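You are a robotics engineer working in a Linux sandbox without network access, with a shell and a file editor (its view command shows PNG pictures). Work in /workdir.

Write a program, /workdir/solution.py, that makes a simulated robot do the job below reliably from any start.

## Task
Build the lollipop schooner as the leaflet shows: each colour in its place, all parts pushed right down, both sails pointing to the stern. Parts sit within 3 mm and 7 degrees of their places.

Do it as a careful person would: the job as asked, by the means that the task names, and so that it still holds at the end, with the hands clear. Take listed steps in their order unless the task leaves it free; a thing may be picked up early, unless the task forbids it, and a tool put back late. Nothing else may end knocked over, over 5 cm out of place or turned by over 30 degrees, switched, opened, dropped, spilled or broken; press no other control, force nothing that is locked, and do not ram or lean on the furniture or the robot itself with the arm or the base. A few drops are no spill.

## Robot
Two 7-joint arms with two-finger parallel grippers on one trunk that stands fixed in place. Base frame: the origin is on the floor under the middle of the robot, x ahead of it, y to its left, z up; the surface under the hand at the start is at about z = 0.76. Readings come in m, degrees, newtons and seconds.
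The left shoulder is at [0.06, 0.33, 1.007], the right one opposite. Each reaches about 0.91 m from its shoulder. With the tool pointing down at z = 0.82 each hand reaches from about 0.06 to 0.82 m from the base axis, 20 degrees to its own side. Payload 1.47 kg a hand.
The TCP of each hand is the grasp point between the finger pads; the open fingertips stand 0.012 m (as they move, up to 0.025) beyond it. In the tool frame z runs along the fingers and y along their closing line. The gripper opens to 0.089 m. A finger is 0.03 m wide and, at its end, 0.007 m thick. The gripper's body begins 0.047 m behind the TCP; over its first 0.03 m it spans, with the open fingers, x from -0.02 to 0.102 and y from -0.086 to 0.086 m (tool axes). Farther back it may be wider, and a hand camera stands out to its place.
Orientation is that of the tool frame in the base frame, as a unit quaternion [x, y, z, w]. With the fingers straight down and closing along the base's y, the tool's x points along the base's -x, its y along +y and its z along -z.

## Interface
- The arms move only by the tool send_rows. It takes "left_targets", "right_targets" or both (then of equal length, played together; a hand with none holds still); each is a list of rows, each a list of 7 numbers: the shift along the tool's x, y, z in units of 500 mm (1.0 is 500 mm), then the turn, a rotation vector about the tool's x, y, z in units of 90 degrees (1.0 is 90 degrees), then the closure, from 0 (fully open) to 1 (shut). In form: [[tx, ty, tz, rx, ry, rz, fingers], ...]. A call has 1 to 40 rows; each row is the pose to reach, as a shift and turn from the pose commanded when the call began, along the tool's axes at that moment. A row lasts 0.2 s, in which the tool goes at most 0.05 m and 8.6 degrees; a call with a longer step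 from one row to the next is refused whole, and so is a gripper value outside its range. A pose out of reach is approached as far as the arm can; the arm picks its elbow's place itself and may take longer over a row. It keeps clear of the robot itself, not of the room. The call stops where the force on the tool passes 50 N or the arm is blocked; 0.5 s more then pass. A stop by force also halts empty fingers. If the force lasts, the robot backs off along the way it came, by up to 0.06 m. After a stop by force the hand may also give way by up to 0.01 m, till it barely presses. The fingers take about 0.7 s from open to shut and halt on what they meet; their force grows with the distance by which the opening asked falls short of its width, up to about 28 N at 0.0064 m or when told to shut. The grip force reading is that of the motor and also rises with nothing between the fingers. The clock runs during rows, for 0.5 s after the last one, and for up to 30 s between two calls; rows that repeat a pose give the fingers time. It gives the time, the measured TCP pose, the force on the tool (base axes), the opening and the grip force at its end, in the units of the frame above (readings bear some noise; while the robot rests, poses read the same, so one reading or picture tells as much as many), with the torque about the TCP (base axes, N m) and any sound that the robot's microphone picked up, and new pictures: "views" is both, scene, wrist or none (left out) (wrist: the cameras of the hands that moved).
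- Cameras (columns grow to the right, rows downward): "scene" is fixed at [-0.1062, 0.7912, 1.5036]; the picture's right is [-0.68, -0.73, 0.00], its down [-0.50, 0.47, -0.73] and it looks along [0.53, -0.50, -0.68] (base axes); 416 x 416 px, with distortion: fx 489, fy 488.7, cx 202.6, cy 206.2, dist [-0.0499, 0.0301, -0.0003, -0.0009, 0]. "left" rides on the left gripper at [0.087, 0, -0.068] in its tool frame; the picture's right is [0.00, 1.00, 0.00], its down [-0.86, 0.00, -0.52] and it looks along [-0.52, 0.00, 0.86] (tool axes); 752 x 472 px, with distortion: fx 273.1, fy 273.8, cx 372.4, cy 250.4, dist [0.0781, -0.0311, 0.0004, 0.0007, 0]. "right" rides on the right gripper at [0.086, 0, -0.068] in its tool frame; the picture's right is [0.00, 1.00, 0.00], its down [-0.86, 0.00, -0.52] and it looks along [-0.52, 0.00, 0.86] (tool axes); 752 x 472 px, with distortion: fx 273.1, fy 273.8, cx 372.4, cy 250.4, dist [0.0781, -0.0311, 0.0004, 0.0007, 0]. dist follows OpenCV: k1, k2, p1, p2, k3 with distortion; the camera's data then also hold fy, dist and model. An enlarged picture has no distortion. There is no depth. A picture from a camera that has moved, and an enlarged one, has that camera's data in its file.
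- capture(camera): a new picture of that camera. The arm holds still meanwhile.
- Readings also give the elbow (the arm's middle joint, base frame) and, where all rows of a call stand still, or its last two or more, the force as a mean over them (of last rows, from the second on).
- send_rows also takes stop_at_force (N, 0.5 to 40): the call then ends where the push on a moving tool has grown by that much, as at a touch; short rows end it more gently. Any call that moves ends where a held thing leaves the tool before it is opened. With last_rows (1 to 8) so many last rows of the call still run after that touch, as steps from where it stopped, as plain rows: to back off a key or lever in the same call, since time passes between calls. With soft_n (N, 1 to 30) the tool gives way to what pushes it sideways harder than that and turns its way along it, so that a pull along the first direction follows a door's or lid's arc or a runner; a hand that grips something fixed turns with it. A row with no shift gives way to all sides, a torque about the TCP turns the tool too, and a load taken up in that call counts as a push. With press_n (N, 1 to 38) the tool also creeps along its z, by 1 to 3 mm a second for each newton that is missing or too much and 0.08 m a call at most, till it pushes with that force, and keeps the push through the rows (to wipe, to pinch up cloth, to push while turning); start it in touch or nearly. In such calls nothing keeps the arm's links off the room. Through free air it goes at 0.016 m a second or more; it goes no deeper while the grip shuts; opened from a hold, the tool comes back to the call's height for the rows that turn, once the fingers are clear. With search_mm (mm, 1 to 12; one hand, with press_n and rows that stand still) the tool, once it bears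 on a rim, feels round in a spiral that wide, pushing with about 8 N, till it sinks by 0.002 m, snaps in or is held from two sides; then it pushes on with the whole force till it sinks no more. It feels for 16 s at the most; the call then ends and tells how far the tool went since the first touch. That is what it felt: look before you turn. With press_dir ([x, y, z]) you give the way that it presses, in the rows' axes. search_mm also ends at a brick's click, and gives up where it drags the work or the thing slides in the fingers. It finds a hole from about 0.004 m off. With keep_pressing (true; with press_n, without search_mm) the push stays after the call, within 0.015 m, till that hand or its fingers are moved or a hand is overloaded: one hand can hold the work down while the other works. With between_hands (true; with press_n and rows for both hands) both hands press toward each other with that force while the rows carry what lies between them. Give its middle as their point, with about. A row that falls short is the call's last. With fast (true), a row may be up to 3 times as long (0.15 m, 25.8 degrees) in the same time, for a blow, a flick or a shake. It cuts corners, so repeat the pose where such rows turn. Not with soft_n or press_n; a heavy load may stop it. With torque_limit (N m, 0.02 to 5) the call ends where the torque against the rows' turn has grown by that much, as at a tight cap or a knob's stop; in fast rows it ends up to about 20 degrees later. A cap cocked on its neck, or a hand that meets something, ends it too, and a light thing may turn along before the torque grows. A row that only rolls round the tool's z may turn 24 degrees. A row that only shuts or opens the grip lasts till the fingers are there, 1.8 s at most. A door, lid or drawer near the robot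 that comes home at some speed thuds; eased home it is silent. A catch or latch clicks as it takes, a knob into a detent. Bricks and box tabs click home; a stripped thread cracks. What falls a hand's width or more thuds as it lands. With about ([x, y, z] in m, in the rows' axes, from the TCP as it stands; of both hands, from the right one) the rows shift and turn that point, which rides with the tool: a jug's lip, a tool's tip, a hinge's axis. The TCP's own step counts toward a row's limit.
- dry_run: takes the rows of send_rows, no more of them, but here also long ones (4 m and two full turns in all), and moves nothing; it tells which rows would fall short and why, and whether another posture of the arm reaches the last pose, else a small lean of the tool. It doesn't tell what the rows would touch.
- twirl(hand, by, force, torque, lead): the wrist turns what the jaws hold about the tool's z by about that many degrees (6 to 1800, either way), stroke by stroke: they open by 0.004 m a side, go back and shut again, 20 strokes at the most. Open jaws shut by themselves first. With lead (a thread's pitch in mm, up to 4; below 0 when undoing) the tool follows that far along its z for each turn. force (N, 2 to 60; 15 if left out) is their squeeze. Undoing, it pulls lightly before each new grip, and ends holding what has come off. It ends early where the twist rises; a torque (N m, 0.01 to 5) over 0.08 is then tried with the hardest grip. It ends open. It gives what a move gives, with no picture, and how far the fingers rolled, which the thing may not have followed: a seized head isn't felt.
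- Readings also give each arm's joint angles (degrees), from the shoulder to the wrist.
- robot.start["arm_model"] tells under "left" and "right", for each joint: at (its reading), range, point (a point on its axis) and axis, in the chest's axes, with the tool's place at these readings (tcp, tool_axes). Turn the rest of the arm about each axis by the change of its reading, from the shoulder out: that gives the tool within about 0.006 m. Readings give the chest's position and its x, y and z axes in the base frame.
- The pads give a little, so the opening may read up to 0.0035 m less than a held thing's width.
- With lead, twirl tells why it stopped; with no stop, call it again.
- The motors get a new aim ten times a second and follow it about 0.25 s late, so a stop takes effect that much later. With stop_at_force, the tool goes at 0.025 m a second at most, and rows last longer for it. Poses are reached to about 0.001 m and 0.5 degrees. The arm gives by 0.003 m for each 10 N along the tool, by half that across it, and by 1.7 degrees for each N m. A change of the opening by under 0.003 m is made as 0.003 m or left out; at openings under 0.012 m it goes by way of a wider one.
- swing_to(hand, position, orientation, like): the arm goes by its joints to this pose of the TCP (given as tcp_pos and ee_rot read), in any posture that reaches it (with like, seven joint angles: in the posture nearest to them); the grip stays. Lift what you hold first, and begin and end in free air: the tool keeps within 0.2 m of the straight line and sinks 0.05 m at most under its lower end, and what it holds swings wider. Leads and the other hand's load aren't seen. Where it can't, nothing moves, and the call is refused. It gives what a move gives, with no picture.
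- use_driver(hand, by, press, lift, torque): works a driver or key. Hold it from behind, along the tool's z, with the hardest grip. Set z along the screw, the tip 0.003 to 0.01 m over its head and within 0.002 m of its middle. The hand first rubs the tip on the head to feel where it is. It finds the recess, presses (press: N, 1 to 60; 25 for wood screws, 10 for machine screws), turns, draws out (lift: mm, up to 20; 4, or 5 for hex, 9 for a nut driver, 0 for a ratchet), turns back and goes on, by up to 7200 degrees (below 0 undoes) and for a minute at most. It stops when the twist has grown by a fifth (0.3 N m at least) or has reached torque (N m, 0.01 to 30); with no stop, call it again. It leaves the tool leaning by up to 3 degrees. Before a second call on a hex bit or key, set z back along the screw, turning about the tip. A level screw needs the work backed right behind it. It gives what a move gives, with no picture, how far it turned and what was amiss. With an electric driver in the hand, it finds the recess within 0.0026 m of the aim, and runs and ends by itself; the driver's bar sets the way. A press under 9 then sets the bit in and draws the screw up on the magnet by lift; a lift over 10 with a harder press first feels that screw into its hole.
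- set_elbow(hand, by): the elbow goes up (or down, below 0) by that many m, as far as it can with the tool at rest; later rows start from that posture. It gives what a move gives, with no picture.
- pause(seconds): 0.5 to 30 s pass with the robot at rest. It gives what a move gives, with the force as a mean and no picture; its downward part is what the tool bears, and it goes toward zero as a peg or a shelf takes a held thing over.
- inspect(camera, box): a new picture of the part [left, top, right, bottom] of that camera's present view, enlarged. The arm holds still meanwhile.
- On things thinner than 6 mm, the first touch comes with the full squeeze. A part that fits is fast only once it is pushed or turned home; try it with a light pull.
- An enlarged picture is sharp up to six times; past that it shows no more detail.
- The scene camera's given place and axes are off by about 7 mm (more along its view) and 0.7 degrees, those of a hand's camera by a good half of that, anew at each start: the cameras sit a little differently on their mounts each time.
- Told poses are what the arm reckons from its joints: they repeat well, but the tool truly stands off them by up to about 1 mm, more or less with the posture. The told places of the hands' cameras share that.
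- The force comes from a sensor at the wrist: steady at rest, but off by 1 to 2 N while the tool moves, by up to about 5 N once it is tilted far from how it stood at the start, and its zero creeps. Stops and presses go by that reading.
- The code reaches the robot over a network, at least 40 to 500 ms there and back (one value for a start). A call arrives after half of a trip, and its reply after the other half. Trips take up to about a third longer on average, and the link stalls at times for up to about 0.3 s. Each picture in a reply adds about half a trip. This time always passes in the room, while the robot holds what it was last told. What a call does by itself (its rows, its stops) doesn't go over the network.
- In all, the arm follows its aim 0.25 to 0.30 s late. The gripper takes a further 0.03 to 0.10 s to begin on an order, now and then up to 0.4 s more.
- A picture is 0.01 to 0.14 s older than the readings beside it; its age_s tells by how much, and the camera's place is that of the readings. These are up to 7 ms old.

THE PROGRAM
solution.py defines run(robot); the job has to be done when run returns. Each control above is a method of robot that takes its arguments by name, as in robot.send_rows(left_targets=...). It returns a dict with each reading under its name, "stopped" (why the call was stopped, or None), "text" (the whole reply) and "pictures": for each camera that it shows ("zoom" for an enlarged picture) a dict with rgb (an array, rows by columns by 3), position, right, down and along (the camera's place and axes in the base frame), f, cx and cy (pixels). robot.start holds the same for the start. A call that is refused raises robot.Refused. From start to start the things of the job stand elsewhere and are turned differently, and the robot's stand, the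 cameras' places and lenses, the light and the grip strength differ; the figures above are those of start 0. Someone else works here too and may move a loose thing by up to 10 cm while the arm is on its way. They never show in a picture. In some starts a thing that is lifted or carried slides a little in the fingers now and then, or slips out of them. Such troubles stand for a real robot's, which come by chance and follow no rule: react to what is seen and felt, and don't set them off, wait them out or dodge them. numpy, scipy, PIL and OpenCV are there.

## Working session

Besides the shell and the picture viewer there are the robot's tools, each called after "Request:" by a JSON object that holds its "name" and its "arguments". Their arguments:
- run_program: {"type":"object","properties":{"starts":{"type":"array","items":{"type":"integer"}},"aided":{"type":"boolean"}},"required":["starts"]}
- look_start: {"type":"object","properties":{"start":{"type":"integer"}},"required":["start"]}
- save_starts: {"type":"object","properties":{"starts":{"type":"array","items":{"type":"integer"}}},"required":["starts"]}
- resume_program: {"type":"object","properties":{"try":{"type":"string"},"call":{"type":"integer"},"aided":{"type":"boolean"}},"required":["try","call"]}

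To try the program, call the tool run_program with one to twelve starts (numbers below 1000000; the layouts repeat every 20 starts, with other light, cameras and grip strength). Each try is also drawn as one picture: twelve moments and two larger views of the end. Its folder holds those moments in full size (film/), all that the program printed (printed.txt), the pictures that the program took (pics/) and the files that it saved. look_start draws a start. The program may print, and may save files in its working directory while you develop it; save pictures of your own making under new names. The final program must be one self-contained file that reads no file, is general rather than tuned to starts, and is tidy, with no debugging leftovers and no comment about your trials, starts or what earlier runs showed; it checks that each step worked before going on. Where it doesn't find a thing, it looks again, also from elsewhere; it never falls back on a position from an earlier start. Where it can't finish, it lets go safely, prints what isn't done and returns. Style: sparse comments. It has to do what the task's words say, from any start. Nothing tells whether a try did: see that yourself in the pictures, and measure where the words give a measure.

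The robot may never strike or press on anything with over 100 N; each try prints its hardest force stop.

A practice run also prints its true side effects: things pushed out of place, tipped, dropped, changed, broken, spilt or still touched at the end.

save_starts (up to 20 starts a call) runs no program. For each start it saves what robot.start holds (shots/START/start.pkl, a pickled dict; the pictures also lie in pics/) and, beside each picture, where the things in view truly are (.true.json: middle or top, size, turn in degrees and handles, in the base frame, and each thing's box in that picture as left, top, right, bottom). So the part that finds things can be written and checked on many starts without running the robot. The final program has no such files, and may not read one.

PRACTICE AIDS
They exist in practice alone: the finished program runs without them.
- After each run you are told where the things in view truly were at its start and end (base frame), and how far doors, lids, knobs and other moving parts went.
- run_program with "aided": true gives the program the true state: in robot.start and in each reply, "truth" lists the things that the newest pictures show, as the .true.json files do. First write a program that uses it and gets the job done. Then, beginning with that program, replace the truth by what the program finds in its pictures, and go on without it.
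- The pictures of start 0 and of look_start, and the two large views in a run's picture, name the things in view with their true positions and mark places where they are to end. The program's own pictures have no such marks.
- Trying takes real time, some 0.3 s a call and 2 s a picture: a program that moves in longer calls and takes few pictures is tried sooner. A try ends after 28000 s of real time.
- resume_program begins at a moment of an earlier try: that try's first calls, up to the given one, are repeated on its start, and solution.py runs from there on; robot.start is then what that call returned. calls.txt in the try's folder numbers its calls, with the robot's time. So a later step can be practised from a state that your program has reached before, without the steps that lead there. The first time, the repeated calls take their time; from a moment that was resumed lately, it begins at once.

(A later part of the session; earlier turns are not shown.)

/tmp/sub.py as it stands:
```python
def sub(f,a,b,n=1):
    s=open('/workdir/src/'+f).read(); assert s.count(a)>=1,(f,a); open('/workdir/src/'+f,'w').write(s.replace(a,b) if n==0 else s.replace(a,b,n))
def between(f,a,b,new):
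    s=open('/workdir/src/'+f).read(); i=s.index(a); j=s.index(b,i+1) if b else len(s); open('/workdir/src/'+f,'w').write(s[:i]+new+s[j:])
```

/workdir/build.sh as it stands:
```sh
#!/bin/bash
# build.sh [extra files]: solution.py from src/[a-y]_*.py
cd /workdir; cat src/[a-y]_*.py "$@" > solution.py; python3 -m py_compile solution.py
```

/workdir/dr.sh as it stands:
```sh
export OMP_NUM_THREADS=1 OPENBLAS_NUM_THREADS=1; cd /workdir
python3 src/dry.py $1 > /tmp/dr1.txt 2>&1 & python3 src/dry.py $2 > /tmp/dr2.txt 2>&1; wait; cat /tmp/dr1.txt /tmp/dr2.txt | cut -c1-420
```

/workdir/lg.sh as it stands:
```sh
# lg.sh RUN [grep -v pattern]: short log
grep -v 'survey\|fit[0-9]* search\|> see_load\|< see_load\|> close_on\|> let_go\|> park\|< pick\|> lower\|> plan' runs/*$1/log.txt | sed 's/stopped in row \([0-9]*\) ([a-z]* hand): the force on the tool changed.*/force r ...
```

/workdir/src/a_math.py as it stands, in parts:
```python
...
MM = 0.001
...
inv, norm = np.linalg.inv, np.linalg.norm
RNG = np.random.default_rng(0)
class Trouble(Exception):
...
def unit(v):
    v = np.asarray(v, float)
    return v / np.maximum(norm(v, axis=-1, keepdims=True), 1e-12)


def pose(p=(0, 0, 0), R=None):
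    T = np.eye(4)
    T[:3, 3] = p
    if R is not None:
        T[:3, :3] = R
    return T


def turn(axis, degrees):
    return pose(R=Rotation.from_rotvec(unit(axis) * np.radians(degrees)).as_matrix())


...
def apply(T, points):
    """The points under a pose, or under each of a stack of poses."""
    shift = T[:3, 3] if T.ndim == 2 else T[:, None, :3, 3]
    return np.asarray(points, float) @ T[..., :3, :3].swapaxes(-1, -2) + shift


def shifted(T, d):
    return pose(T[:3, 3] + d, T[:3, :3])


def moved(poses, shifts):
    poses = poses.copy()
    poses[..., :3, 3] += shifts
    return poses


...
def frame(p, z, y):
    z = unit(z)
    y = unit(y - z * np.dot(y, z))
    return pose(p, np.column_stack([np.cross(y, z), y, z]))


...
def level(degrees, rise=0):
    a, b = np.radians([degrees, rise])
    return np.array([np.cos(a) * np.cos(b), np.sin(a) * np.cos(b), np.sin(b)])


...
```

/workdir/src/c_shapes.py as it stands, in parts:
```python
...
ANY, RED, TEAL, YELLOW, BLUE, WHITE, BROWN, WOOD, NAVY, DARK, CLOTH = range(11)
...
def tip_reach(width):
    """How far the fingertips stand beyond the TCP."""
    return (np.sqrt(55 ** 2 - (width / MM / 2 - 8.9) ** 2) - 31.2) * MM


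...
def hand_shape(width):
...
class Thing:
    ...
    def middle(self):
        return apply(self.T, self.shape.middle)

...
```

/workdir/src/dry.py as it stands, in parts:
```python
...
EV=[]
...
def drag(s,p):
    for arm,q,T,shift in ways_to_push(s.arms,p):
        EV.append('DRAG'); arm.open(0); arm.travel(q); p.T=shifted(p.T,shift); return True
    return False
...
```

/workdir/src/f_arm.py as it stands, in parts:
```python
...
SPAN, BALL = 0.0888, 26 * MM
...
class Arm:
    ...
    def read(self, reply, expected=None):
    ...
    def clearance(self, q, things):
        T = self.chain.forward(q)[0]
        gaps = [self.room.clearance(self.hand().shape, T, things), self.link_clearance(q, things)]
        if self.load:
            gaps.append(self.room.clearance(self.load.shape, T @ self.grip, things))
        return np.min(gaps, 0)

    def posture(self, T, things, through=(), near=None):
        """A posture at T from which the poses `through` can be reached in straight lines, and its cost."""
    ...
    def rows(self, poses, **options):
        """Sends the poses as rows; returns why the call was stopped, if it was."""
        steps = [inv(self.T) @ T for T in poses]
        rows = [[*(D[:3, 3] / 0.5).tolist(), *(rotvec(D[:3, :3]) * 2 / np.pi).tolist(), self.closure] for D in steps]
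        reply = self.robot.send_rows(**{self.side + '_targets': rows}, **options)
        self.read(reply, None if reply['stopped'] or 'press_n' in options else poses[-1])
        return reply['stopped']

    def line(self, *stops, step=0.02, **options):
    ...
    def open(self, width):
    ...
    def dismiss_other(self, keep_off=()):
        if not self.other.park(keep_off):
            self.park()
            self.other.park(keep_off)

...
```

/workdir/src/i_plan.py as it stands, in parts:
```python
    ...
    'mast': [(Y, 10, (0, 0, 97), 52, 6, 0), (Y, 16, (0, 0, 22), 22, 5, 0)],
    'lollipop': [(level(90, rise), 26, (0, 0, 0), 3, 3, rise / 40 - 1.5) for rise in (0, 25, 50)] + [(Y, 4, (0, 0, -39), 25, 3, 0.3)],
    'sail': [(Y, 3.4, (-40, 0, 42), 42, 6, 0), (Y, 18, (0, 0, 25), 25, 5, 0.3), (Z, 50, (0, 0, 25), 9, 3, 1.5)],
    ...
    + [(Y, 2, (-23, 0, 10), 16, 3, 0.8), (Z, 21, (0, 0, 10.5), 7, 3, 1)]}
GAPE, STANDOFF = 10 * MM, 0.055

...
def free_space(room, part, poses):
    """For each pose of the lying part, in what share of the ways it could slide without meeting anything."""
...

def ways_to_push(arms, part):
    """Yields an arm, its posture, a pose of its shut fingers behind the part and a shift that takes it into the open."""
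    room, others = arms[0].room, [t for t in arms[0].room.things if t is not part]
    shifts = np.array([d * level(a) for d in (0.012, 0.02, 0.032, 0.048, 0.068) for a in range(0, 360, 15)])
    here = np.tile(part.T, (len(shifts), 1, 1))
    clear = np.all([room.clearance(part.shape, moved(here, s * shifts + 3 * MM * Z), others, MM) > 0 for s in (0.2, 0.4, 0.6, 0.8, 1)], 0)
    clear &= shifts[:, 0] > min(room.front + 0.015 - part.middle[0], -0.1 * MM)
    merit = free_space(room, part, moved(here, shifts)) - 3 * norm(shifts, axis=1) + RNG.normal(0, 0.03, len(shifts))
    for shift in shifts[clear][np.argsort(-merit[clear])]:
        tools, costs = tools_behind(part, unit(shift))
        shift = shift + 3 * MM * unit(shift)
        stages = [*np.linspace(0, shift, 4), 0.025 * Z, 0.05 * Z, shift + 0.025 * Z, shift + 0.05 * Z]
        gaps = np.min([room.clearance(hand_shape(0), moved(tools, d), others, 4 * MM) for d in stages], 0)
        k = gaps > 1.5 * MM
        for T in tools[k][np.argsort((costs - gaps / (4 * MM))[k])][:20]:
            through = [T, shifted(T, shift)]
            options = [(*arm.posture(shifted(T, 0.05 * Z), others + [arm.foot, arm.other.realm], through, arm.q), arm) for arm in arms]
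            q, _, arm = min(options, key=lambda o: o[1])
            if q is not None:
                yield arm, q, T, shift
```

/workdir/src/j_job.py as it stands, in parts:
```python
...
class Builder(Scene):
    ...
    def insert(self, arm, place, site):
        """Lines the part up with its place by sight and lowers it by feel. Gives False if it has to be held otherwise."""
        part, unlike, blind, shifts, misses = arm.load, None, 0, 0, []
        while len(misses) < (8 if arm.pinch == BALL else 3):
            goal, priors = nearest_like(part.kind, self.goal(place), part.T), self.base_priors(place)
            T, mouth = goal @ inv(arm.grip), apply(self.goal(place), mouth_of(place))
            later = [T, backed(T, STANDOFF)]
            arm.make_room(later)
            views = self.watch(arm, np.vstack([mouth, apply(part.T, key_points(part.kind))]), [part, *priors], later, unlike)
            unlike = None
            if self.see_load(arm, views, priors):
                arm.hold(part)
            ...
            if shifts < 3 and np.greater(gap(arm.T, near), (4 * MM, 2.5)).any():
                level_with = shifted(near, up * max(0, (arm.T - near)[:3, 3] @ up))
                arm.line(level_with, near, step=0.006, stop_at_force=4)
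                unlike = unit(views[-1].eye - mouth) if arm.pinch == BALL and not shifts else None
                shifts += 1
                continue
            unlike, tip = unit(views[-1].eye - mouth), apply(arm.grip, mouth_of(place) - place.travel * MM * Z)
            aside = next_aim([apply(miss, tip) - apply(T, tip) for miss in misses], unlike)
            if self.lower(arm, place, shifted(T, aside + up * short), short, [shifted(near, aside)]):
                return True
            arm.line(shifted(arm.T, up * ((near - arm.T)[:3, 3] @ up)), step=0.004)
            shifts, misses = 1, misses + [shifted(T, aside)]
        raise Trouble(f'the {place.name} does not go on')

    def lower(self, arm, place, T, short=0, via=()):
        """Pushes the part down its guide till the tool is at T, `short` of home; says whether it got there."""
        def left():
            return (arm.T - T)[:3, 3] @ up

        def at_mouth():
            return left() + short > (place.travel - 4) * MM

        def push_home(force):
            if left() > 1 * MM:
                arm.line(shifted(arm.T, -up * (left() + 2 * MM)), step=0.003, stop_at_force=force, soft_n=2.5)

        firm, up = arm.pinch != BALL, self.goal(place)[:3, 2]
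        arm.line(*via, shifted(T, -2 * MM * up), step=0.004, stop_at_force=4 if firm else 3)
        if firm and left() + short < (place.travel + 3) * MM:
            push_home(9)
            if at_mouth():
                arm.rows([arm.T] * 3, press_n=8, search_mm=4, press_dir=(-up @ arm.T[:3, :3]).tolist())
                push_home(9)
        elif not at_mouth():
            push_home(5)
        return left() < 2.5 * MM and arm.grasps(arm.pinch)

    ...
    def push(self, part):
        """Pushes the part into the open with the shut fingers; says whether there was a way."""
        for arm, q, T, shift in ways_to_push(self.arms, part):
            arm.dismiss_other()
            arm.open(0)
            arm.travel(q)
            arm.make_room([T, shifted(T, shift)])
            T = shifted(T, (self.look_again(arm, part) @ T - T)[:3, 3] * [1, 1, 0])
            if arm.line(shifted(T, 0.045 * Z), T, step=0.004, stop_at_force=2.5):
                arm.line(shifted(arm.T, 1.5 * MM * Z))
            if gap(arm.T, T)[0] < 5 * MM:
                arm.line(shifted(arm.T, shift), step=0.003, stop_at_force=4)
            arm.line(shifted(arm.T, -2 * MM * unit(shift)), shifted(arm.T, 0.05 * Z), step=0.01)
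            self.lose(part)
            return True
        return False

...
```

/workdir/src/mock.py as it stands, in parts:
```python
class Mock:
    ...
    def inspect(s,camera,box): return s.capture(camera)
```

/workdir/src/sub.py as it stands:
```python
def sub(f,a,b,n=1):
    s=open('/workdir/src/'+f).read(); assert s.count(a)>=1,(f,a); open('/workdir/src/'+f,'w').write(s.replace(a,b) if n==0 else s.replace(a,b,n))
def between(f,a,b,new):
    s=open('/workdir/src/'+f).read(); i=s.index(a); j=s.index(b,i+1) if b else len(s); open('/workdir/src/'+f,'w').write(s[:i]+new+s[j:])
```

View /workdir/runs/033_start20/ov/a.jpg

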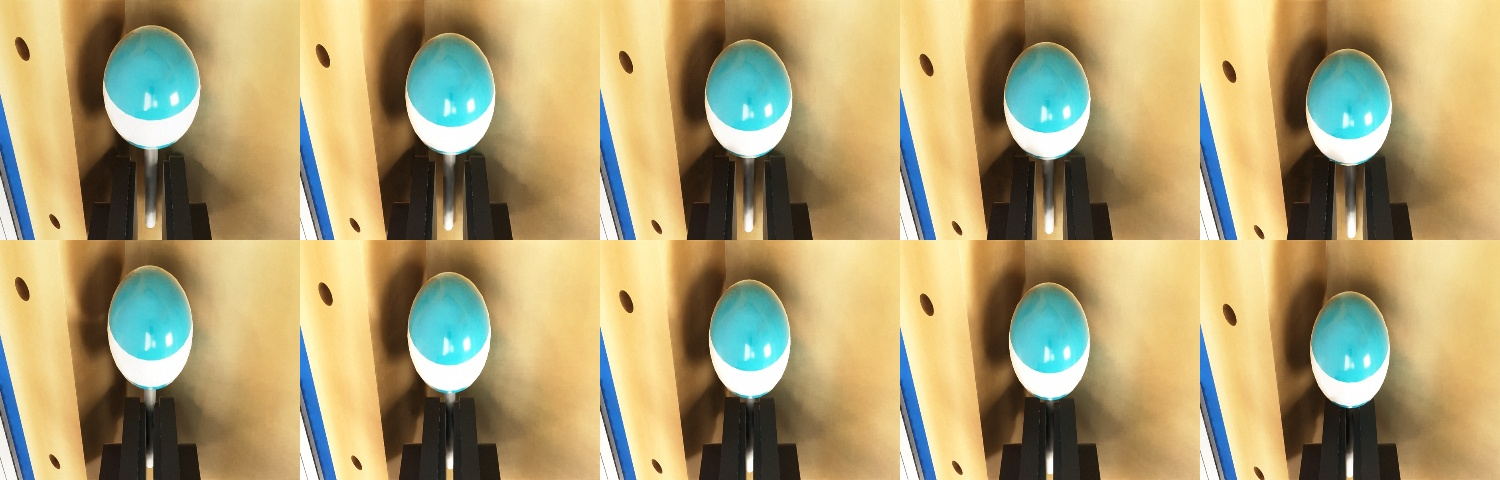

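```bash
cd /workdir; cat > hook.py <<'E'
a=B.arms[0]
def snap(tag):
    r=a.robot.inspect(camera='left',box=[272,190,472,350]); im=r['pictures']['zoom']['rgb']; m=(im[...,2].astype(int)-im[...,0]>50)
    print(tag,round(a.width*1e3,2),a.squeeze,'px',m.sum(1).max(),im.shape)
snap('0')
for w in (6,4.6,3.4,2.5,1.5):
    a.closure=1-w*MM/SPAN; a.rows([a.T]); snap(f'ask {w}'); a.rows([a.T]*3); snap('  later'); a.closure=1-9.5*MM/SPAN; a.rows([a.T]); snap('  open')
E
for r in 027_start23 027_start28 027_start35 028_start21 028_start24; do echo $r; grep -A60 'pick.* w4 ' runs/$r/log.txt | grep 'lollipop sup\|close_on True' | head -6 | cut -c1-110; done
```

```text
027_start23
 272   466     fit38 look_again red lollipop sup 0.79/227 moved[ 0.1  0.7 -0.2] 2.3deg err[-1.1  1.1  0.3] til
 274   471     < close_on True width 3.5 cpu 0
 296   515     fit41 search red lollipop sup 0.85/489 moved[-0.2 -0.1 -0. ] 0.9deg err[-2.1  1.4  1. ] tilt 81
 301   528     fit42 look_again red lollipop sup 0.80/260 moved[ 0.6  1.2 -0.3] 1.3deg err[-1.5  2.5  0.7] til
 303   532     < close_on True width 25.1 cpu 0
 313   549       fit43 see_load red lollipop sup 0.64/415 moved[-0.4  1.  -1.1] 1.4deg err[-2.1  0.8 -2.2] til
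027_start28
 238   453     fit38 look_again teal lollipop sup 0.83/260 moved[ 0.2 -0.6 -0.2] 1.0deg err[-0.1  2.2  1.3] ti
 240   458     < close_on True width 3.6 cpu 0
 254   492     fit40 look_over red lollipop sup 0.84/482 moved[-0.6 -0.4  2.2] 0.7deg err[-0.8  0.4  1.7] tilt
 254   492     fit41 search teal lollipop sup 0.85/429 moved[-0.3 -0.2 -0.2] 1.2deg err[0.1 2.1 1.1] tilt 90/9
 258   504     fit42 look_again teal lollipop sup 0.78/260 moved[-0.3 -0.5 -0.3] 1.0deg err[-0.2  1.6  0.7] ti
 260   508     < close_on True width 26.0 cpu 0
027_start35
 311   608     fit50 look_again teal lollipop sup 0.85/260 moved[ 0.4  0.3 -0.2] 2.9deg err[-1.  -0.9  1. ] ti
 313   613     < close_on True width 3.6 cpu 0
 326   639     fit52 search teal lollipop sup 0.85/454 moved[ 0.3  0.  -0.1] 0.5deg err[-0.7 -0.2  0.1] tilt 8
 330   647     fit53 look_again teal lollipop sup 0.87/260 moved[-0.1  0.1 -0. ] 1.2deg err[-0.7 -0.1  0.1] ti
 332   652     < close_on True width 25.5 cpu 0
 344   672       fit54 see_load teal lollipop sup 0.60/424 moved[-1.5 -0.5 -0.8] 1.2deg err[-1.   0.1  0. ] ti
028_start21
 309   686     fit49 look_again teal lollipop sup 0.79/260 moved[1.5 0.1 1.3] 1.1deg err[ 1.8 -0.3  0.1] tilt 
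 311   692     < close_on True width 4.0 cpu 0
 326   727     fit51 search teal lollipop sup 0.84/503 moved[0.8 0.1 0.2] 1.0deg err[-0.2 -0.1 -1.5] tilt 81/8
 330   737     fit52 look_again teal lollipop sup 0.67/149 moved[ 0.  -0.8  0.8] 1.1deg err[-0.2 -0.8 -0.7] ti
 332   743     < close_on True width 25.2 cpu 0
 341   759       fit53 see_load teal lollipop sup 0.68/353 moved[ 0.9 -0.2 -0.6] 2.5deg err[ 0.3  1.2 -0.5] ti
028_start24
 279   606     fit41 look_again red lollipop sup 0.74/260 moved[ 1.  -0.5  0.1] 1.1deg err[-0.7 -1.6  3.2] til
 281   612     < close_on True width 3.9 cpu 0
 304   662     fit43 search red lollipop sup 0.80/445 moved[0.6 0.5 0.6] 0.9deg err[0.3 0.2 3. ] tilt 81/80
 307   670     fit44 look_again red lollipop sup 0.72/215 moved[-0.5 -0.8 -0.9] 1.6deg err[-0.2 -0.6  2.1] til
 309   675     < close_on True width 26.0 cpu 0
 319   694       fit45 see_load red lollipop sup 0.72/372 moved[ 0.8 -0.2 -1.1] 0.6deg err[ 0.6 -1.2 -0.8] til
```

Request:
{"name": "resume_program", "arguments": {"try": "028_start20", "call": 358, "aided": true}}

```text
start 20: the program ran to its end; ended at 721 s after 33 calls; force stops 0; side effects: boat lollipop broken; picture: runs/034_start20/film.png
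truly, at the start (base frame, m): boat hull middle [0.454, 0.245, 0.789], turned 10.0 degrees; mast middle [0.381, 0.524, 0.867], turned -88.0 degrees; red sail middle [0.529, 0.442, 0.817], turned -88.0 degrees; yellow pennant middle [0.411, 0.579, 0.779], turned -171.0 degrees; mast middle [0.383, 0.449, 0.867], turned -88.0 degrees; white sail middle [0.463, 0.449, 0.817], turned -88.0 degrees; blue pennant middle [0.332, 0.611, 0.779], turned -73.0 degrees; red lollipop middle [0.502, 0.009, 0.782], turned -16.0 degrees; teal lollipop middle [0.484, -0.072, 0.778], turned -14.0 degrees; teal lollipop middle [0.494, -0.095, 0.778], turned 170.0 degrees; red lollipop middle [0.528, -0.125, 0.811], turned -89.0 degrees; white cabin middle [0.425, 0.023, 0.786], turned 24.0 degrees; small lifebuoy middle [0.456, -0.139, 0.775], turned 69.0 degrees; red rudder middle [0.401, -0.076, 0.775], turned -105.0 degrees; rigging board middle [0.452, 0.507, 0.782], turned -88.0 degrees; lollipop board middle [0.453, -0.096, 0.785], turned -89.0 degrees
truly, at the end (base frame, m): boat hull middle [0.454, 0.246, 0.789], turned 10.0 degrees; mast middle [0.429, 0.242, 0.881], turned -129.0 degrees; red sail middle [0.529, 0.442, 0.817], turned -88.0 degrees; yellow pennant middle [0.411, 0.579, 0.779], turned -171.0 degrees; mast middle [0.53, 0.258, 0.881], turned -55.0 degrees; white sail middle [0.463, 0.45, 0.817], turned -88.0 degrees; blue pennant middle [0.332, 0.611, 0.779], turned -73.0 degrees; red lollipop middle [0.516, 0.087, 0.769], turned -33.0 degrees; teal lollipop middle [0.456, 0.213, 0.825], turned -166.0 degrees; teal lollipop middle [0.496, -0.095, 0.778], turned 168.0 degrees; red lollipop middle [0.446, 0.278, 0.825], turned -146.0 degrees; white cabin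 middle [0.372, 0.232, 0.827], turned 9.0 degrees; small lifebuoy middle [0.372, 0.232, 0.842], turned -169.0 degrees; red rudder middle [0.306, 0.221, 0.799], turned 9.0 degrees; lollipop board middle [0.453, -0.096, 0.785], turned -89.0 degrees; striped menu card middle [0.677, -0.254, 0.799], turned -121.0 degrees
0 9.2 0.2 px 234 (472, 752, 3)
ask 6 5.1 0.0 px 234 (472, 752, 3)
  later 5.1 0.1 px 234 (472, 752, 3)
  open 9.9 0.0 px 234 (472, 752, 3)
ask 4.6 4.4 3.1 px 228 (472, 752, 3)
  later 4.4 3.1 px 228 (472, 752, 3)
  open 9.9 0.0 px 234 (472, 752, 3)
ask 3.4 4.1 25.7 px 210 (472, 752, 3)
  later 3.7 25.5 px 204 (472, 752, 3)
  open 9.9 0.0 px 218 (472, 752, 3)
ask 2.5 4.1 9.1 px 209 (472, 752, 3)
  later 4.1 9.6 px 209 (472, 752, 3)
  open 9.9 0.0 px 216 (472, 752, 3)
ask 1.5 3.7 24.9 px 203 (472, 752, 3)
  later 3.7 24.7 px 203 (472, 752, 3)
  open 9.9 0.1 px 218 (472, 752, 3)
calls 31 time 721 real 30 cpu 1
```

```bash
cd /workdir; rm hook.py
python3 - <<'E'
exec(open('/workdir/src/sub.py').read())
sub('i_plan.py',"for rise in (0, 25, 50)] + [(Y, 4, (0, 0, -39), 25, 3, 0.3)],","for rise in (0, 25, 50)],")
between('i_plan.py',"def ways_to_push(",None,'''def tools_astride(part, way):
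    """Poses of the fingers on both sides of a lollipop's stick, which they drag without a squeeze, and their costs."""
    axis, tools, costs = part.T[:3, 2], [], []
    for along, depth, roll, pitch, yaw in itertools.product((33, 39, 46), (2, 3.5, 5, 6.5), (0, 12, -12), (0, 15, -15), (0, 180)):
        tip = frame(apply(part.T, -along * MM * Z), -Z, np.cross(Z, axis)) @ turn(X, roll) @ turn(Y, pitch)
        tools.append(tip @ pose((depth * MM - tip_reach(CAGE)) * Z) @ turn(Z, yaw))
        costs.append(along / 100 - depth / 8 + abs(roll) / 40 + abs(pitch) / 40)
    k = (clearance(hand_shape(CAGE), np.array(tools), [part]) > 1.5 * MM) & (-0.4 < way @ axis < 0.75) & (abs(axis[2]) < 0.7)
    return np.array(tools)[k], np.array(costs)[k]


def ways_to_push(arms, part):
    """Yields an arm, its posture, its opening, a pose of its fingers at the part and a shift that takes it into the open."""
    room, others = arms[0].room, [t for t in arms[0].room.things if t is not part]
    shifts = np.array([d * level(a) for d in (0.012, 0.02, 0.032, 0.048, 0.068) for a in range(0, 360, 15)])
    here = np.tile(part.T, (len(shifts), 1, 1))
    clear = np.all([room.clearance(part.shape, moved(here, s * shifts + 3 * MM * Z), others, MM) > 0 for s in np.arange(1, 6) / 5], 0)
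    clear &= shifts[:, 0] > min(room.front + 0.015 - part.middle[0], -0.1 * MM)
    merit = free_space(room, part, moved(here, shifts)) - 3 * norm(shifts, axis=1) + RNG.normal(0, 0.03, len(shifts))
    kinds = [(CAGE, tools_astride, 0.15)] * ('lollipop' in part.kind) + [(0, tools_behind, 0)]
    options = [(m + bonus, shift, width, find) for m, shift in zip(merit[clear], shifts[clear]) for width, find, bonus in kinds]
    for _, shift, width, find in sorted(options, key=lambda o: -o[0]):
        tools, costs = find(part, unit(shift))
        shift = shift + 3 * MM * unit(shift)
        stages = [*np.linspace(0, shift, 4), 0.025 * Z, 0.05 * Z, shift + 0.025 * Z, shift + 0.05 * Z]
        gaps = np.min([room.clearance(hand_shape(width), moved(tools, d), others, 4 * MM) for d in stages], 0)
        k = gaps > 1.2 * MM
        for T in tools[k][np.argsort((costs - gaps / (3 * MM))[k])][:20]:
            things, through = others + [arm.foot for arm in arms], [T, shifted(T, shift)]
            ways = [(*arm.posture(shifted(T, 0.05 * Z), things + [arm.other.realm], through, arm.q), arm) for arm in arms]
            q, _, arm = min(ways, key=lambda o: o[1])
            if q is not None:
                yield arm, q, width, T, shift
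''')
sub('i_plan.py',"GAPE, STANDOFF = 10 * MM, 0.055","GAPE, CAGE, STANDOFF = 10 * MM, 9.5 * MM, 0.055")
sub('j_job.py','''with the shut fingers; says whether there was a way."""
        for arm, q, T, shift in ways_to_push(self.arms, part):
            arm.dismiss_other()
            arm.open(0)
''','''with the fingers; says whether there was a way."""
        for arm, q, width, T, shift in ways_to_push(self.arms, part):
            arm.dismiss_other()
            arm.open(width)
''')
sub('dry.py',"for arm,q,T,shift in ways_to_push(s.arms,p):\n        EV.append('DRAG'); arm.open(0)","for arm,q,w,T,shift in ways_to_push(s.arms,p):\n        EV.append(('CAGE' if w else 'PUSH')+':'+p.kind[:3]+p.kind.split()[-1][0]+str(round(norm(shift)*1e3))); arm.open(w)")
E
./build.sh; bash lg.sh 028_start37 | sed -n '/mount red lollipop aft port/,/TROUBLE/p' | grep -v noroute | cut -c1-130 | head -60
```

```text
 206 396 > mount red lollipop aft port lollipop right cost 0.5 w26 tilts [1, 0] at[-9. 0. 16.6]
 206 396 > pick red lollipop right cost 0.5 w26 tilts [1, 0] at[-9. 0. 16.6]
 209 407 < park True 
 213 413 fit31 look_again red lollipop sup 0.78/166 moved[-1.3 -0.5 0.6] 1.4deg err[-2.2 1. -0.6] tilt 2/0
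 215 418 < close_on True width 26.1
 222 431 > insert right aft port lollipop 
 226 436 fit32 see_load red lollipop sup 0.77/483 moved[-2.1 -0.4 -0.4] 2.9deg err[-0.6 -1.2 -0.1] tilt 2/2
 226 436 fit32 see_load hull sup 0.80/351 moved[-0.5 -1.6 0.9] 0.1deg err[-0.9 -1.2 1.4] tilt 0/0
 232 459 fit33 see_load red lollipop sup 0.74/319 moved[-0.4 0.1 1.1] 1.1deg err[-1.5 -0.7 1.6] tilt 1/0
 232 459 fit33 see_load hull sup 0.74/325 moved[ 0.6 -0.5 0. ] 0.1deg err[-0.3 -1.7 0.5] tilt 0/0
 233 461 STOP send_rows force row 4
 233 461 < lower False left [ 0.3 0.1 24.7] F[0.1 0.1 0.9] w25.5
 240 470 fit34 see_load red lollipop sup 0.73/481 moved[ 0.2 -0.3 -1. ] 1.8deg err[-0.4 -1.7 0.2] tilt 2/2
 240 470 fit34 see_load hull sup 0.80/293 moved[-0.5 0.4 0.9] 0.1deg err[-0.7 -1.3 1.4] tilt 0/0
 241 472 STOP send_rows force row 5
 241 472 < lower False left [-0.3 0. 21.3] F[0. 0.2 0.4] w25.5
 246 495 fit35 see_load red lollipop sup 0.73/311 moved[-0.1 -0.1 1.1] 1.6deg err[-0.7 -0.9 1. ] tilt 1/1
 246 495 fit35 see_load hull sup 0.75/319 moved[ 0.7 -0.2 -0.2] 0.2deg err[-0. -1.5 0.3] tilt 0/0
 247 497 STOP send_rows force row 5
 247 497 < lower False left [-0.5 -0.3 24.6] F[0. 0.4 0.8] w25.5
 252 504 fit36 see_load red lollipop sup 0.74/470 moved[ 0.1 -0.3 -0.7] 1.9deg err[-1. -1.7 0.4] tilt 1/1
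 252 504 fit36 see_load hull sup 0.81/285 moved[-0.4 0.1 0.9] 0.1deg err[-0.4 -1.3 1.4] tilt 0/0
 253 506 STOP send_rows force row 5
 253 506 < lower False left [-0.4 -0.3 20.4] F[ 0.3 0. -0.2] w25.5
 259 523 fit37 see_load red lollipop sup 0.75/330 moved[ 0.2 -0.3 0.4] 1.2deg err[-1.2 -2. 0.3] tilt 1/1
 259 523 fit37 see_load hull sup 0.76/365 moved[-0. -0.2 -0. ] 0.1deg err[-0.5 -1.6 0.5] tilt 0/0
 262 525 fit38 see_load red lollipop sup 0.71/335 moved[-0. 0. 0.2] 0.8deg err[-1.1 -1.2 1. ] tilt 0/1
 262 525 fit38 see_load hull sup 0.75/365 moved[-0.2 0.1 0.4] 0.1deg err[-0.7 -1.4 0.9] tilt 0/0
 263 528 STOP send_rows force row 4
 263 528 < lower False left [ 0.4 0.2 23.5] F[0.3 0.2 0.9] w25.5
 269 536 fit39 see_load red lollipop sup 0.75/477 moved[-0. -0.1 -0.5] 0.9deg err[-1.1 -1.6 -0.1] tilt 1/1
 269 536 fit39 see_load hull sup 0.82/286 moved[0. 0.1 0.8] 0.1deg err[-0.6 -1.3 1.3] tilt 0/0
 270 538 STOP send_rows force row 5
 270 538 < lower False left [-0.2 0.4 22.6] F[0.2 0.2 0.5] w25.5
 277 562 fit40 see_load red lollipop sup 0.73/313 moved[-0.3 -0. 0.6] 0.5deg err[-1.2 -1.7 0.5] tilt 0/1
 277 562 fit40 see_load hull sup 0.76/322 moved[ 0.1 -0.3 -0.1] 0.2deg err[-0.5 -1.6 0.4] tilt 0/0
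 278 565 STOP send_rows force row 5
 278 565 < lower False left [ 0.4 0.7 23.8] F[0.1 0.2 0.7] w25.5
 285 593 fit41 see_load red lollipop sup 0.75/436 moved[ 0.7 1.4 -0.9] 2.4deg err[ 0.3 0.5 -1. ] tilt 1/1
 285 593 fit41 see_load hull sup 0.78/183 moved[ 1.3 1.8 -0.3] 0.1deg err[0.8 0.3 0.2] tilt 0/0
 286 595 STOP send_rows force row 5
 286 595 < lower False left [-0.3 -1.1 23. ] F[0. 0.6 0.5] w25.5
 287 596 TROUBLE the aft port lollipop does not go on
 309 648 > mount red lollipop aft port lollipop right cost 3.3 w26 tilts [9, 75] at[17.4 -0. 10.9]
 309 648 > pick red lollipop right cost 3.3 w26 tilts [9, 75] at[17.4 -0. 10.9]
 310 659 < park True 
 313 662 fit45 look_again red lollipop sup 0.77/243 moved[-1. -0.5 0.5] 1.2deg err[-0.9 -0.1 0.6] tilt 79/80
 315 667 < close_on True width 25.5
 321 684 > insert right aft port lollipop 
 327 695 fit46 see_load red lollipop sup 0.76/403 moved[1.3 1.3 1.3] 1.3deg err[ 0.8 1.4 -0.3] tilt 1/1
 327 695 fit46 see_load hull sup 0.78/391 moved[0.9 1.5 0.2] 0.2deg err[0.7 1.7 0.7] tilt 0/0
 334 706 fit47 see_load red lollipop sup 0.76/371 moved[-0.1 0.8 -0.7] 1.0deg err[ 0.4 1.6 -0.5] tilt 0/1
 334 706 fit47 see_load hull sup 0.79/324 moved[-0.5 0.5 -0. ] 0.2deg err[0.3 2.2 0.5] tilt 0/0
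 335 709 < lower True left [0.4 0. 0.3] F[-0.1 -0.3 2.8] w25.2
 335 709 < insert True 
 337 712 > verify right aft port lollipop
 345 723 fit48 verify red lollipop sup 0.75/433 moved[ 0.5 -0.8 -0.1] 0.7deg err[ 0.5 1.5 -0.2] tilt 0/0
 345 723 fit48 verify hull sup 0.79/293 moved[ 0.2 -0.7 0.5] 0.2deg err[0.5 1.6 1. ] tilt 0/0
 345 723 < verify None high -0.6 aside 0.3 twist 0.0 lean 0.6
 345 723 < mount None cpu 12
```

```bash
cd /workdir; cat src/d_vision.py
```

```text
# ---------------------------------------------------------------- pictures

# Colour; then, in hundredths, a weight and the means, spreads and correlations of log(R/G), log(B/G) and log(brightness).
PALETTE = [
    (RED, 47, 113, -18, 539, 28, 8, 15, -60, -37, 17), (RED, 33, 147, -26, 511, 14, 13, 23, 35, -26, -10),
    (RED, 19, 118, -35, 484, 24, 18, 34, 0, -15, 12), (TEAL, 67, -99, 5, 487, 26, 6, 26, -47, -10, -4),
    (TEAL, 25, -88, 5, 544, 28, 6, 13, -40, -1, -9), (TEAL, 7, -57, -8, 429, 23, 11, 29, -72, -4, 9),
    (YELLOW, 40, 36, -140, 530, 9, 32, 16, -55, -51, 4), (YELLOW, 39, 47, -128, 480, 9, 34, 25, -47, -43, 3),
    (YELLOW, 21, 10, -97, 554, 11, 49, 6, -77, -32, 19), (BLUE, 54, -55, 38, 506, 14, 8, 25, -68, 14, -41),
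    (BLUE, 25, -53, 22, 556, 15, 13, 6, -70, 6, -14), (BLUE, 21, -29, 28, 429, 19, 14, 34, -89, -22, 21),
    (WHITE, 67, 6, -7, 545, 6, 7, 13, -71, -57, 54), (WHITE, 25, 12, -13, 510, 6, 7, 20, -57, -10, 10),
    (WHITE, 9, 24, -27, 469, 8, 10, 25, -63, -7, 7), (BROWN, 67, 64, -66, 483, 10, 16, 36, -50, -62, 2),
    (BROWN, 28, 42, -32, 494, 17, 15, 35, -90, -66, 51), (BROWN, 5, 28, -59, 555, 14, 17, 6, -77, -19, 3),
    (WOOD, 70, 29, -52, 524, 6, 9, 19, -73, -35, 22), (WOOD, 25, 13, -38, 551, 9, 12, 8, -74, -39, 25),
    (WOOD, 5, 34, -48, 439, 14, 22, 31, -87, 36, -48), (NAVY, 55, 5, 24, 437, 15, 25, 60, -86, -77, 60),
    (NAVY, 26, 36, -18, 432, 8, 9, 32, -25, -68, -2), (NAVY, 19, -40, 73, 442, 16, 7, 14, -84, -43, 37),
    (DARK, 55, 11, -8, 380, 7, 7, 72, -34, -20, -19), (DARK, 31, 50, -70, 384, 9, 17, 36, -51, -48, 2),
    (DARK, 13, 43, 1, 281, 36, 39, 37, -66, 26, -13), (CLOTH, 86, -108, 64, 480, 16, 6, 27, -17, -24, -36),
    (CLOTH, 11, -102, 57, 531, 15, 9, 14, -11, 15, -43), (CLOTH, 3, -15, 23, 437, 28, 30, 75, -87, 53, -70)]


def colour_table():
    """For each RGB cell, how likely each colour is."""
    c = np.log(np.indices((64, 64, 64)).reshape(3, -1).T * 4 + 8.0)
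    features = np.column_stack([c[:, 0] - c[:, 1], c[:, 2] - c[:, 1], c.max(1)])
    table = np.zeros((len(c), CLOTH + 1), np.float32)
    table[:, ANY] = 0.01
    for colour, *numbers in PALETTE:
        weight, mean, sigma, (xy, xz, yz) = np.split(np.array(numbers) / 100, [1, 4, 7])
        C = np.array([[1, xy, xz], [xy, 1, yz], [xz, yz, 1]]) * np.outer(sigma, sigma) * 1.2
        d = features - mean
        table[:, colour] += weight * (1 + (d @ inv(C) * d).sum(1) / 8) ** -5.5 / np.sqrt(np.linalg.det(C)) / 16
    return table / table.sum(1, keepdims=True)


COLOURS = colour_table()


def camera_pose(picture):
    axes = np.column_stack([picture['right'], picture['down'], picture['along']])
    return pose(picture['position'], Rotation.from_matrix(axes).as_matrix())


def lens_of(picture):
    """Camera matrix and distortion."""
    f, fy = picture['f'], picture.get('fy', picture['f'])
    K = np.array([[f, 0, picture['cx'] - 0.5], [0, fy, picture['cy'] - 0.5], [0, 0, 1]])
    return K, np.array(picture.get('dist', np.zeros(5)), float)


def sample(image, uv):
    shape, count = uv.shape[:-1], uv.size // 2
    uv = np.resize(uv.astype(np.float32), (count // 1000 + 1, 1000, 2))
    values = cv2.remap(image, uv, None, cv2.INTER_LINEAR, borderMode=cv2.BORDER_REPLICATE)
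    return values.reshape(-1, *image.shape[2:])[:count].reshape(shape + image.shape[2:])


class Camera:
    """A pinhole camera that sees a little less than the real one, and the robot's parts before it."""

    def __init__(self, picture, T, hands=()):
        self.T, self.hands = T, list(hands)
        K, dist = lens_of(picture)
        self.f, self.centre = K.diagonal()[:2] * (1.05 if dist.any() else 1), K[:2, 2]
        self.size = np.array(np.shape(picture['rgb'])[1::-1])

    @property
    def eye(self):
        return self.T[:3, 3]

    def project(self, points):
        """Pixels of world points, and their depths."""
        v = (points - self.eye) @ self.T[:3, :3]
        return v[..., :2] / np.maximum(v[..., 2:], 1e-3) * self.f + self.centre, v[..., 2]

    def rays(self, uv):
        p = (np.reshape(uv, (-1, 2)) - self.centre) / self.f
        return unit(np.column_stack([p, np.ones(len(p))])) @ self.T[:3, :3].T

    def inside(self, uv, margin=2):
        return ((uv > margin) & (uv < self.size - 1 - margin)).all(-1)

    def cast(self, rays, things):
        """Distance, colour and index of the thing that each ray meets."""
        far, colour, which = np.full(len(rays), 9.0), np.zeros(len(rays), int), np.full(len(rays), -1)
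        for i, thing in enumerate(list(things) + self.hands):
            which[thing.cast(self.eye, rays, far, colour)] = i
        return far, colour, which

    def sees(self, points, things, margin=25):
        """Which of the points are in the picture and not hidden."""
        uv, depth = self.project(points)
        far = self.cast(unit(points - self.eye), things)[0]
        return self.inside(uv, margin) & (depth > 0.04) & (far > norm(points - self.eye, axis=1) - 2 * MM)


class View(Camera):
    def __init__(self, picture, T, hands, arm):
        super().__init__(picture, T, hands)
        self.arm = arm
        K, dist = lens_of(picture)
        plain = np.vstack([np.column_stack([np.diag(self.f), self.centre]), Z])
        maps = cv2.initUndistortRectifyMap(K, dist, None, plain, self.size.tolist(), cv2.CV_32FC1)
        rgb = cv2.remap(np.asarray(picture['rgb'], np.float32), *maps, cv2.INTER_CUBIC, borderMode=cv2.BORDER_REPLICATE)
        self.rgb = cv2.GaussianBlur(rgb, (0, 0), 0.6)

    def cells(self, rgb):
        """Rows of COLOURS, once the camera's colour cast is taken out."""
        c = np.clip(np.maximum(rgb * self.arm.balance, 4 * rgb - 765), 0, 255).astype(np.int32) >> 2
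        return (c[..., 0] << 12) + (c[..., 1] << 6) + c[..., 2]


def outline(thing, view, scene, count=260):
    """The thing's visible colour edges: points in its frame, picture normals, the colours either side and which side is outside."""
    E = thing.shape.edges
    to_eye = unit(apply(inv(thing.T), view.eye) - E[:, :3])
    a, b = (E[:, 6:9] * to_eye).sum(1), (E[:, 9:] * to_eye).sum(1)
    E = E[np.maximum(a, b) > 0]
    a, b = a[np.maximum(a, b) > 0], b[np.maximum(a, b) > 0]
    E = E[(a * b < 0) | ((E[:, 6:9] * E[:, 9:]).sum(1) < 0.6)]
    points = apply(thing.T, E[:, :3])
    uv, depth = view.project(points)
    along = view.project(points + 1e-4 * E[:, 3:6] @ thing.T[:3, :3].T)[0] - uv
    ok = view.inside(uv, 4) & (depth > 0.02)
    if not ok.any():
        return np.zeros((0, 3)), None, None, None
    E, points, uv, normal = E[ok], points[ok], uv[ok], unit(along[ok])[:, ::-1] * [1, -1]
    k = thin_out(uv, 2.0)
    E, points, uv, normal = E[k], points[k], uv[k], normal[k]
    reach = norm(points - view.eye, axis=1)
    things = [thing] + [t for t in scene if t is not thing]
    offsets = np.array([-1.6, -0.4, 0.4, 1.6])[:, None, None]
    far, colour, which = (v.reshape(4, -1) for v in view.cast(view.rays(uv + offsets * normal), things))
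    own = (which == 0) & (np.abs(far - reach) < 0.004)
    hidden = (which > 0) & (far < reach - 0.001)
    ok = ((own[1] | own[2]) & ~hidden.any(0) & (colour[1] != colour[2])
          & (colour[0] == colour[1]) & (colour[2] == colour[3]))
    k = np.flatnonzero(ok)
    k = k[np.unique(np.linspace(0, len(k) - 1, min(count, len(k))).astype(int))]
    return E[k, :3], normal[k], colour[1:3, k].T, 1.0 * (which[1, k] == 0) - (which[2, k] == 0)


def edge_candidates(view, uv, normal, colours, reach):
    """For each search line, the offsets (px) and merits of the three likeliest edges."""
    s = np.arange(-reach - 3, reach + 4)
    line = uv[:, None] + s[None, :, None] * normal[:, None]
    side = normal[:, None, ::-1] * [1, -1]
    rgb = (sample(view.rgb, line) + sample(view.rgb, line + side) + sample(view.rgb, line - side)) / 3
    slope = norm(rgb[:, 2:] - rgb[:, :-2], axis=2)
    before, here, after = slope[:, 1:-3], slope[:, 2:-2], slope[:, 3:-1]
    offset = s[3:-3] + np.clip(0.5 * (after - before) / np.maximum(2 * here - before - after, 1e-3), -0.5, 0.5)
    cells = view.cells(rgb)
    A, B = (COLOURS[cells, colours[:, k, None]] * (colours[:, k, None] != ANY) for k in (0, 1))

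    def match(mine, theirs, known, a, b):
        mine, theirs = np.maximum(mine[:, a], mine[:, b]), np.minimum(theirs[:, a], theirs[:, b])
        return 0.1 + 0.9 * np.maximum(mine, (1 - theirs) * np.where(known, 0.35, 1)[:, None])

    merit = match(A, B, colours[:, 0] != ANY, np.s_[:-6], np.s_[1:-5]) * match(B, A, colours[:, 1] != ANY, np.s_[6:], np.s_[5:-1])
    contrast = here / (rgb[:, 3:-3].max(2) + 40)
    merit *= (here >= before) * (here > after) * contrast ** 2 / (contrast ** 2 + 0.1 ** 2) * view.inside(line[:, 3:-3])
    best = np.argsort(-merit, axis=1)[:, :3]
    return np.take_along_axis(offset, best, 1), np.take_along_axis(merit, best, 1)


def spread(shift, degrees, axes=np.eye(3), lever=(0, 0, 0)):
    """Information matrix of a pose known to `shift` mm and `degrees` in these axes, at `lever` from its middle."""
    sigma = np.r_[np.broadcast_to(shift, 3) * MM, np.radians(np.broadcast_to(degrees, 3))]
    A = np.eye(6)
    A[:3, 3:] = np.cross(lever, np.eye(3))
    A = np.kron(np.eye(2), axes[:3, :3].T) @ A
    return A.T @ np.diag(sigma ** -2.0) @ A


def fit(priors, views, scene, ranges=(4, 2, 1), mounts=None, steady=False):
    """Moves the things (keys of `priors`) till their edges meet those in the views.

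    Unless `steady`, all views but the first may shift a little as well. So may the cameras on the arms in `mounts`.
    Outlines may look a little too wide or narrow. Sets each thing's count of search lines and the share that found support.
    """
    things, arms = list(priors), list(mounts or {})
    loose = [] if steady else list(views[1:])
    movers = things + loose
    slack = [spread(0.6, 0.08) if view.arm is views[0].arm else spread(1.5, 0.2) for view in loose]
    prior = block_diag(*priors.values(), *slack, *[mounts[arm] for arm in arms], np.eye(len(things)) / (0.25 * MM) ** 2)
    for i, thing in enumerate(things if len(views) == 1 else []):
        sight = unit(thing.middle - views[0].eye)
        prior[6 * i:6 * i + 3, 6 * i:6 * i + 3] += np.outer(sight, sight) / (0.2 * MM) ** 2
    scene = things + [t for t in scene if t not in priors]
    total = np.zeros(len(prior))
    for span in ranges:
        rows = [(np.zeros((1, len(prior))), np.zeros((1, 3)), np.zeros((1, 3)), np.ones(1), np.full(1, -1))]
        for (v, view), (i, thing) in itertools.product(enumerate(views), enumerate(things)):
            points, normal, colours, outward = outline(thing, view, scene)
            if len(points) < 6:
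                continue
            points = apply(thing.T, points)
            uv, depth = view.project(points)
            g = np.stack([((view.project(points + 1e-4 * e)[0] - uv) * normal).sum(1) / 1e-4 for e in np.eye(3)], 1)
            J = np.zeros((len(points), len(movers) + len(arms), 6))
            J[:, i] = np.hstack([g, np.cross(points - thing.middle, g)])
            own = -np.hstack([g, np.cross(points - view.eye, g)])
            if view in loose:
                J[:, len(things) + v - 1] = own
            if view.arm in arms:
                J[:, len(movers) + arms.index(view.arm)] = own @ np.kron(np.eye(2), view.T[:3, :3])
            reach = int(np.clip(span * MM * view.f[0] / np.median(depth), 3, 45))
            offsets, merits = edge_candidates(view, uv, normal, colours, reach)
            swell = np.outer(outward * view.f[0] / depth, np.eye(len(things))[i])
            rows.append((np.hstack([J.reshape(len(J), -1), swell]), offsets, merits, np.full(len(J), reach), np.full(len(J), i)))
        J, offsets, merits, reach, owner = (np.concatenate(c) for c in zip(*rows))
        step = np.zeros(len(prior))
        for share in (0.6, 0.6, 0.45, 0.3, 0.3, 0.2, 0.15, 0.1):
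            sigma = np.maximum(share * reach, 0.9)
            w = merits * np.exp(-0.5 * ((offsets - (J @ step)[:, None]) / sigma[:, None]) ** 2)
            held = w.sum(1) / (w.sum(1) + 0.12)
            aim = (w * offsets).sum(1) / (w.sum(1) + 1e-9)
            weight = held / (4 * sigma)
            H = J.T @ (J * weight[:, None]) + prior
            step = np.linalg.solve(H, J.T @ (weight * aim) - prior @ total)
        total[:-len(things)] += step[:-len(things)]
        steps = [twist(s) for s in step[:-len(things)].reshape(-1, 6)]
        for mover, D in zip(movers, steps):
            mover.T = about(mover.middle if mover in things else mover.eye, D) @ mover.T
        for arm, D in zip(arms, steps[len(movers):]):
            arm.mount = arm.mount @ D
            for view in views:
                view.T = view.T @ D if view.arm is arm else view.T
    for i, thing in enumerate(things):
        thing.lines = int((owner == i).sum())
        thing.support = held[owner == i].sum() / max(thing.lines, 1)
```

```bash
cd /workdir; for r in runs/027* runs/028*; do echo -n "$(basename $r): "; grep '> insert\|< lower' $r/log.txt | awk '/insert/{printf " | %s%s", substr($6,1,3), substr($NF,1,3)} /lower False/{s=$0; sub(/.*left \[/,"",s); sub(/\].*/,"",s); n=split(s,a," "); printf " x%s", a[n]}'; echo; done
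```

```text
027_start23:  | rudrud | cabcab | liflif | maimas | forfor | aftlol | forlol | aftlol | forlol | maimai | forfor | maipen | forpen | forpen
027_start26:  | cabcab | rudrud | liflif | maimas | forfor | aftlol | forlol | aftlol x23.5 x23.3 x23.4 x23.8 | aftlol | forlol | maimai | forfor | maipen | forpen
027_start28:  | rudrud | cabcab | liflif | maimas | forfor | aftlol | forlol | aftlol | forlol x21.7 | maimai | forfor | maipen | maipen | forpen
027_start35:  | cabcab | rudrud | liflif | maimas | forfor | aftlol | forlol | forlol | aftlol | maimai | forfor | maipen | forpen | forpen | forpen | forpen | forpen | forpen
028_start20:  | rudrud x6.7 | cabcab | liflif | maimas | forfor | aftlol | aftlol | forlol | forlol | maimai | forfor | maipen | forpen
028_start21:  | rudrud | cabcab | liflif | maimas | forfor | aftlol x22.4 | forlol | forlol x21.4 x21.6 x21.1 | aftlol x21.4 x22.2 x22.3 | maimai | forfor | maipen | forpen
028_start24:  | cabcab | rudrud | liflif | maimas | forfor | aftlol | forlol | aftlol | forlol | maimai | forfor | maipen | forpen
028_start36:  | rudrud | cabcab | liflif | maimas | forfor | aftlol | forlol | aftlol | forlol | maimai | forfor | maipen | forpen
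028_start37:  | rudrud | cabcab | liflif | liflif | maimas | forfor | aftlol x24.7 x21.3 x24.6 x20.4 x23.5 x22.6 x23.8 x23. | aftlol | forlol | forlol | aftlol | maimai | forfor | maipen | forpen
028_start39:  | rudrud | cabcab | liflif | maimas | forfor | aftlol | forlol | aftlol | forlol | maimai | forfor | maipen | forpen
```

```bash
cd /workdir; python3 - <<'E'
exec(open('/workdir/src/sub.py').read())
between('j_job.py',"            if self.lower(arm, place, shifted(T, aside + up * short)","        raise Trouble(f'the {place.name} does not go on')",'''            for _ in range(2 if arm.pinch == BALL else 1):
                if self.lower(arm, place, shifted(T, aside + up * short), short, [shifted(near, aside)]):
                    return True
                late = place.travel * MM - (arm.T - T)[:3, 3] @ up
                arm.line(shifted(arm.T, up * ((near - arm.T)[:3, 3] @ up)), step=0.004)
                shifts, misses = 1, misses + [shifted(T, aside)]
                # A touch that comes late shows that the part is nearer to the camera than it seemed.
                hint = -np.clip(late / unlike[2], -3 * MM, 3 * MM) * unlike * [1, 1, 0]
                if norm(hint - aside) < MM or abs(late) > 5 * MM:
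                    break
                aside = hint
''')
sub('j_job.py',"while len(misses) < (8 if arm.pinch == BALL else 3):","while len(misses) < (10 if arm.pinch == BALL else 3):")
sub('j_job.py',"""        elif not at_mouth():
            push_home(5)""","""        elif left() + short < (place.travel - 3) * MM:
            push_home(5)""")
E
./build.sh; bash dr.sh "20 23 28 22" "21 24 35 34"
```

```text
20 13 calls 278 sim 456 cpu 89 PUSH:redl51
23 8 calls 153 sim 246 cpu 186 PASS_ON [the red lollipop cannot be taken] [the red lollipop cannot be taken] [the red lollipop cannot be taken]
28 13 calls 299 sim 525 cpu 104 SET_DOWN SET_DOWN SET_DOWN SET_DOWN
22 13 calls 279 sim 463 cpu 88 PASS_ON gap20@reac CAGE:teal15 PUSH:blup23
21 13 calls 298 sim 495 cpu 100 PASS_ON PUSH:teal15
24 5 calls 126 sim 195 cpu 64 PASS_ON [no clear way for the left arm] [no clear way for the left arm] [no clear way for the left arm]
35 13 calls 275 sim 461 cpu 80 PUSH:rudr71 PASS_ON gap24@reac gap22@reac CAGE:teal71
34 13 calls 279 sim 474 cpu 93 SET_DOWN
```

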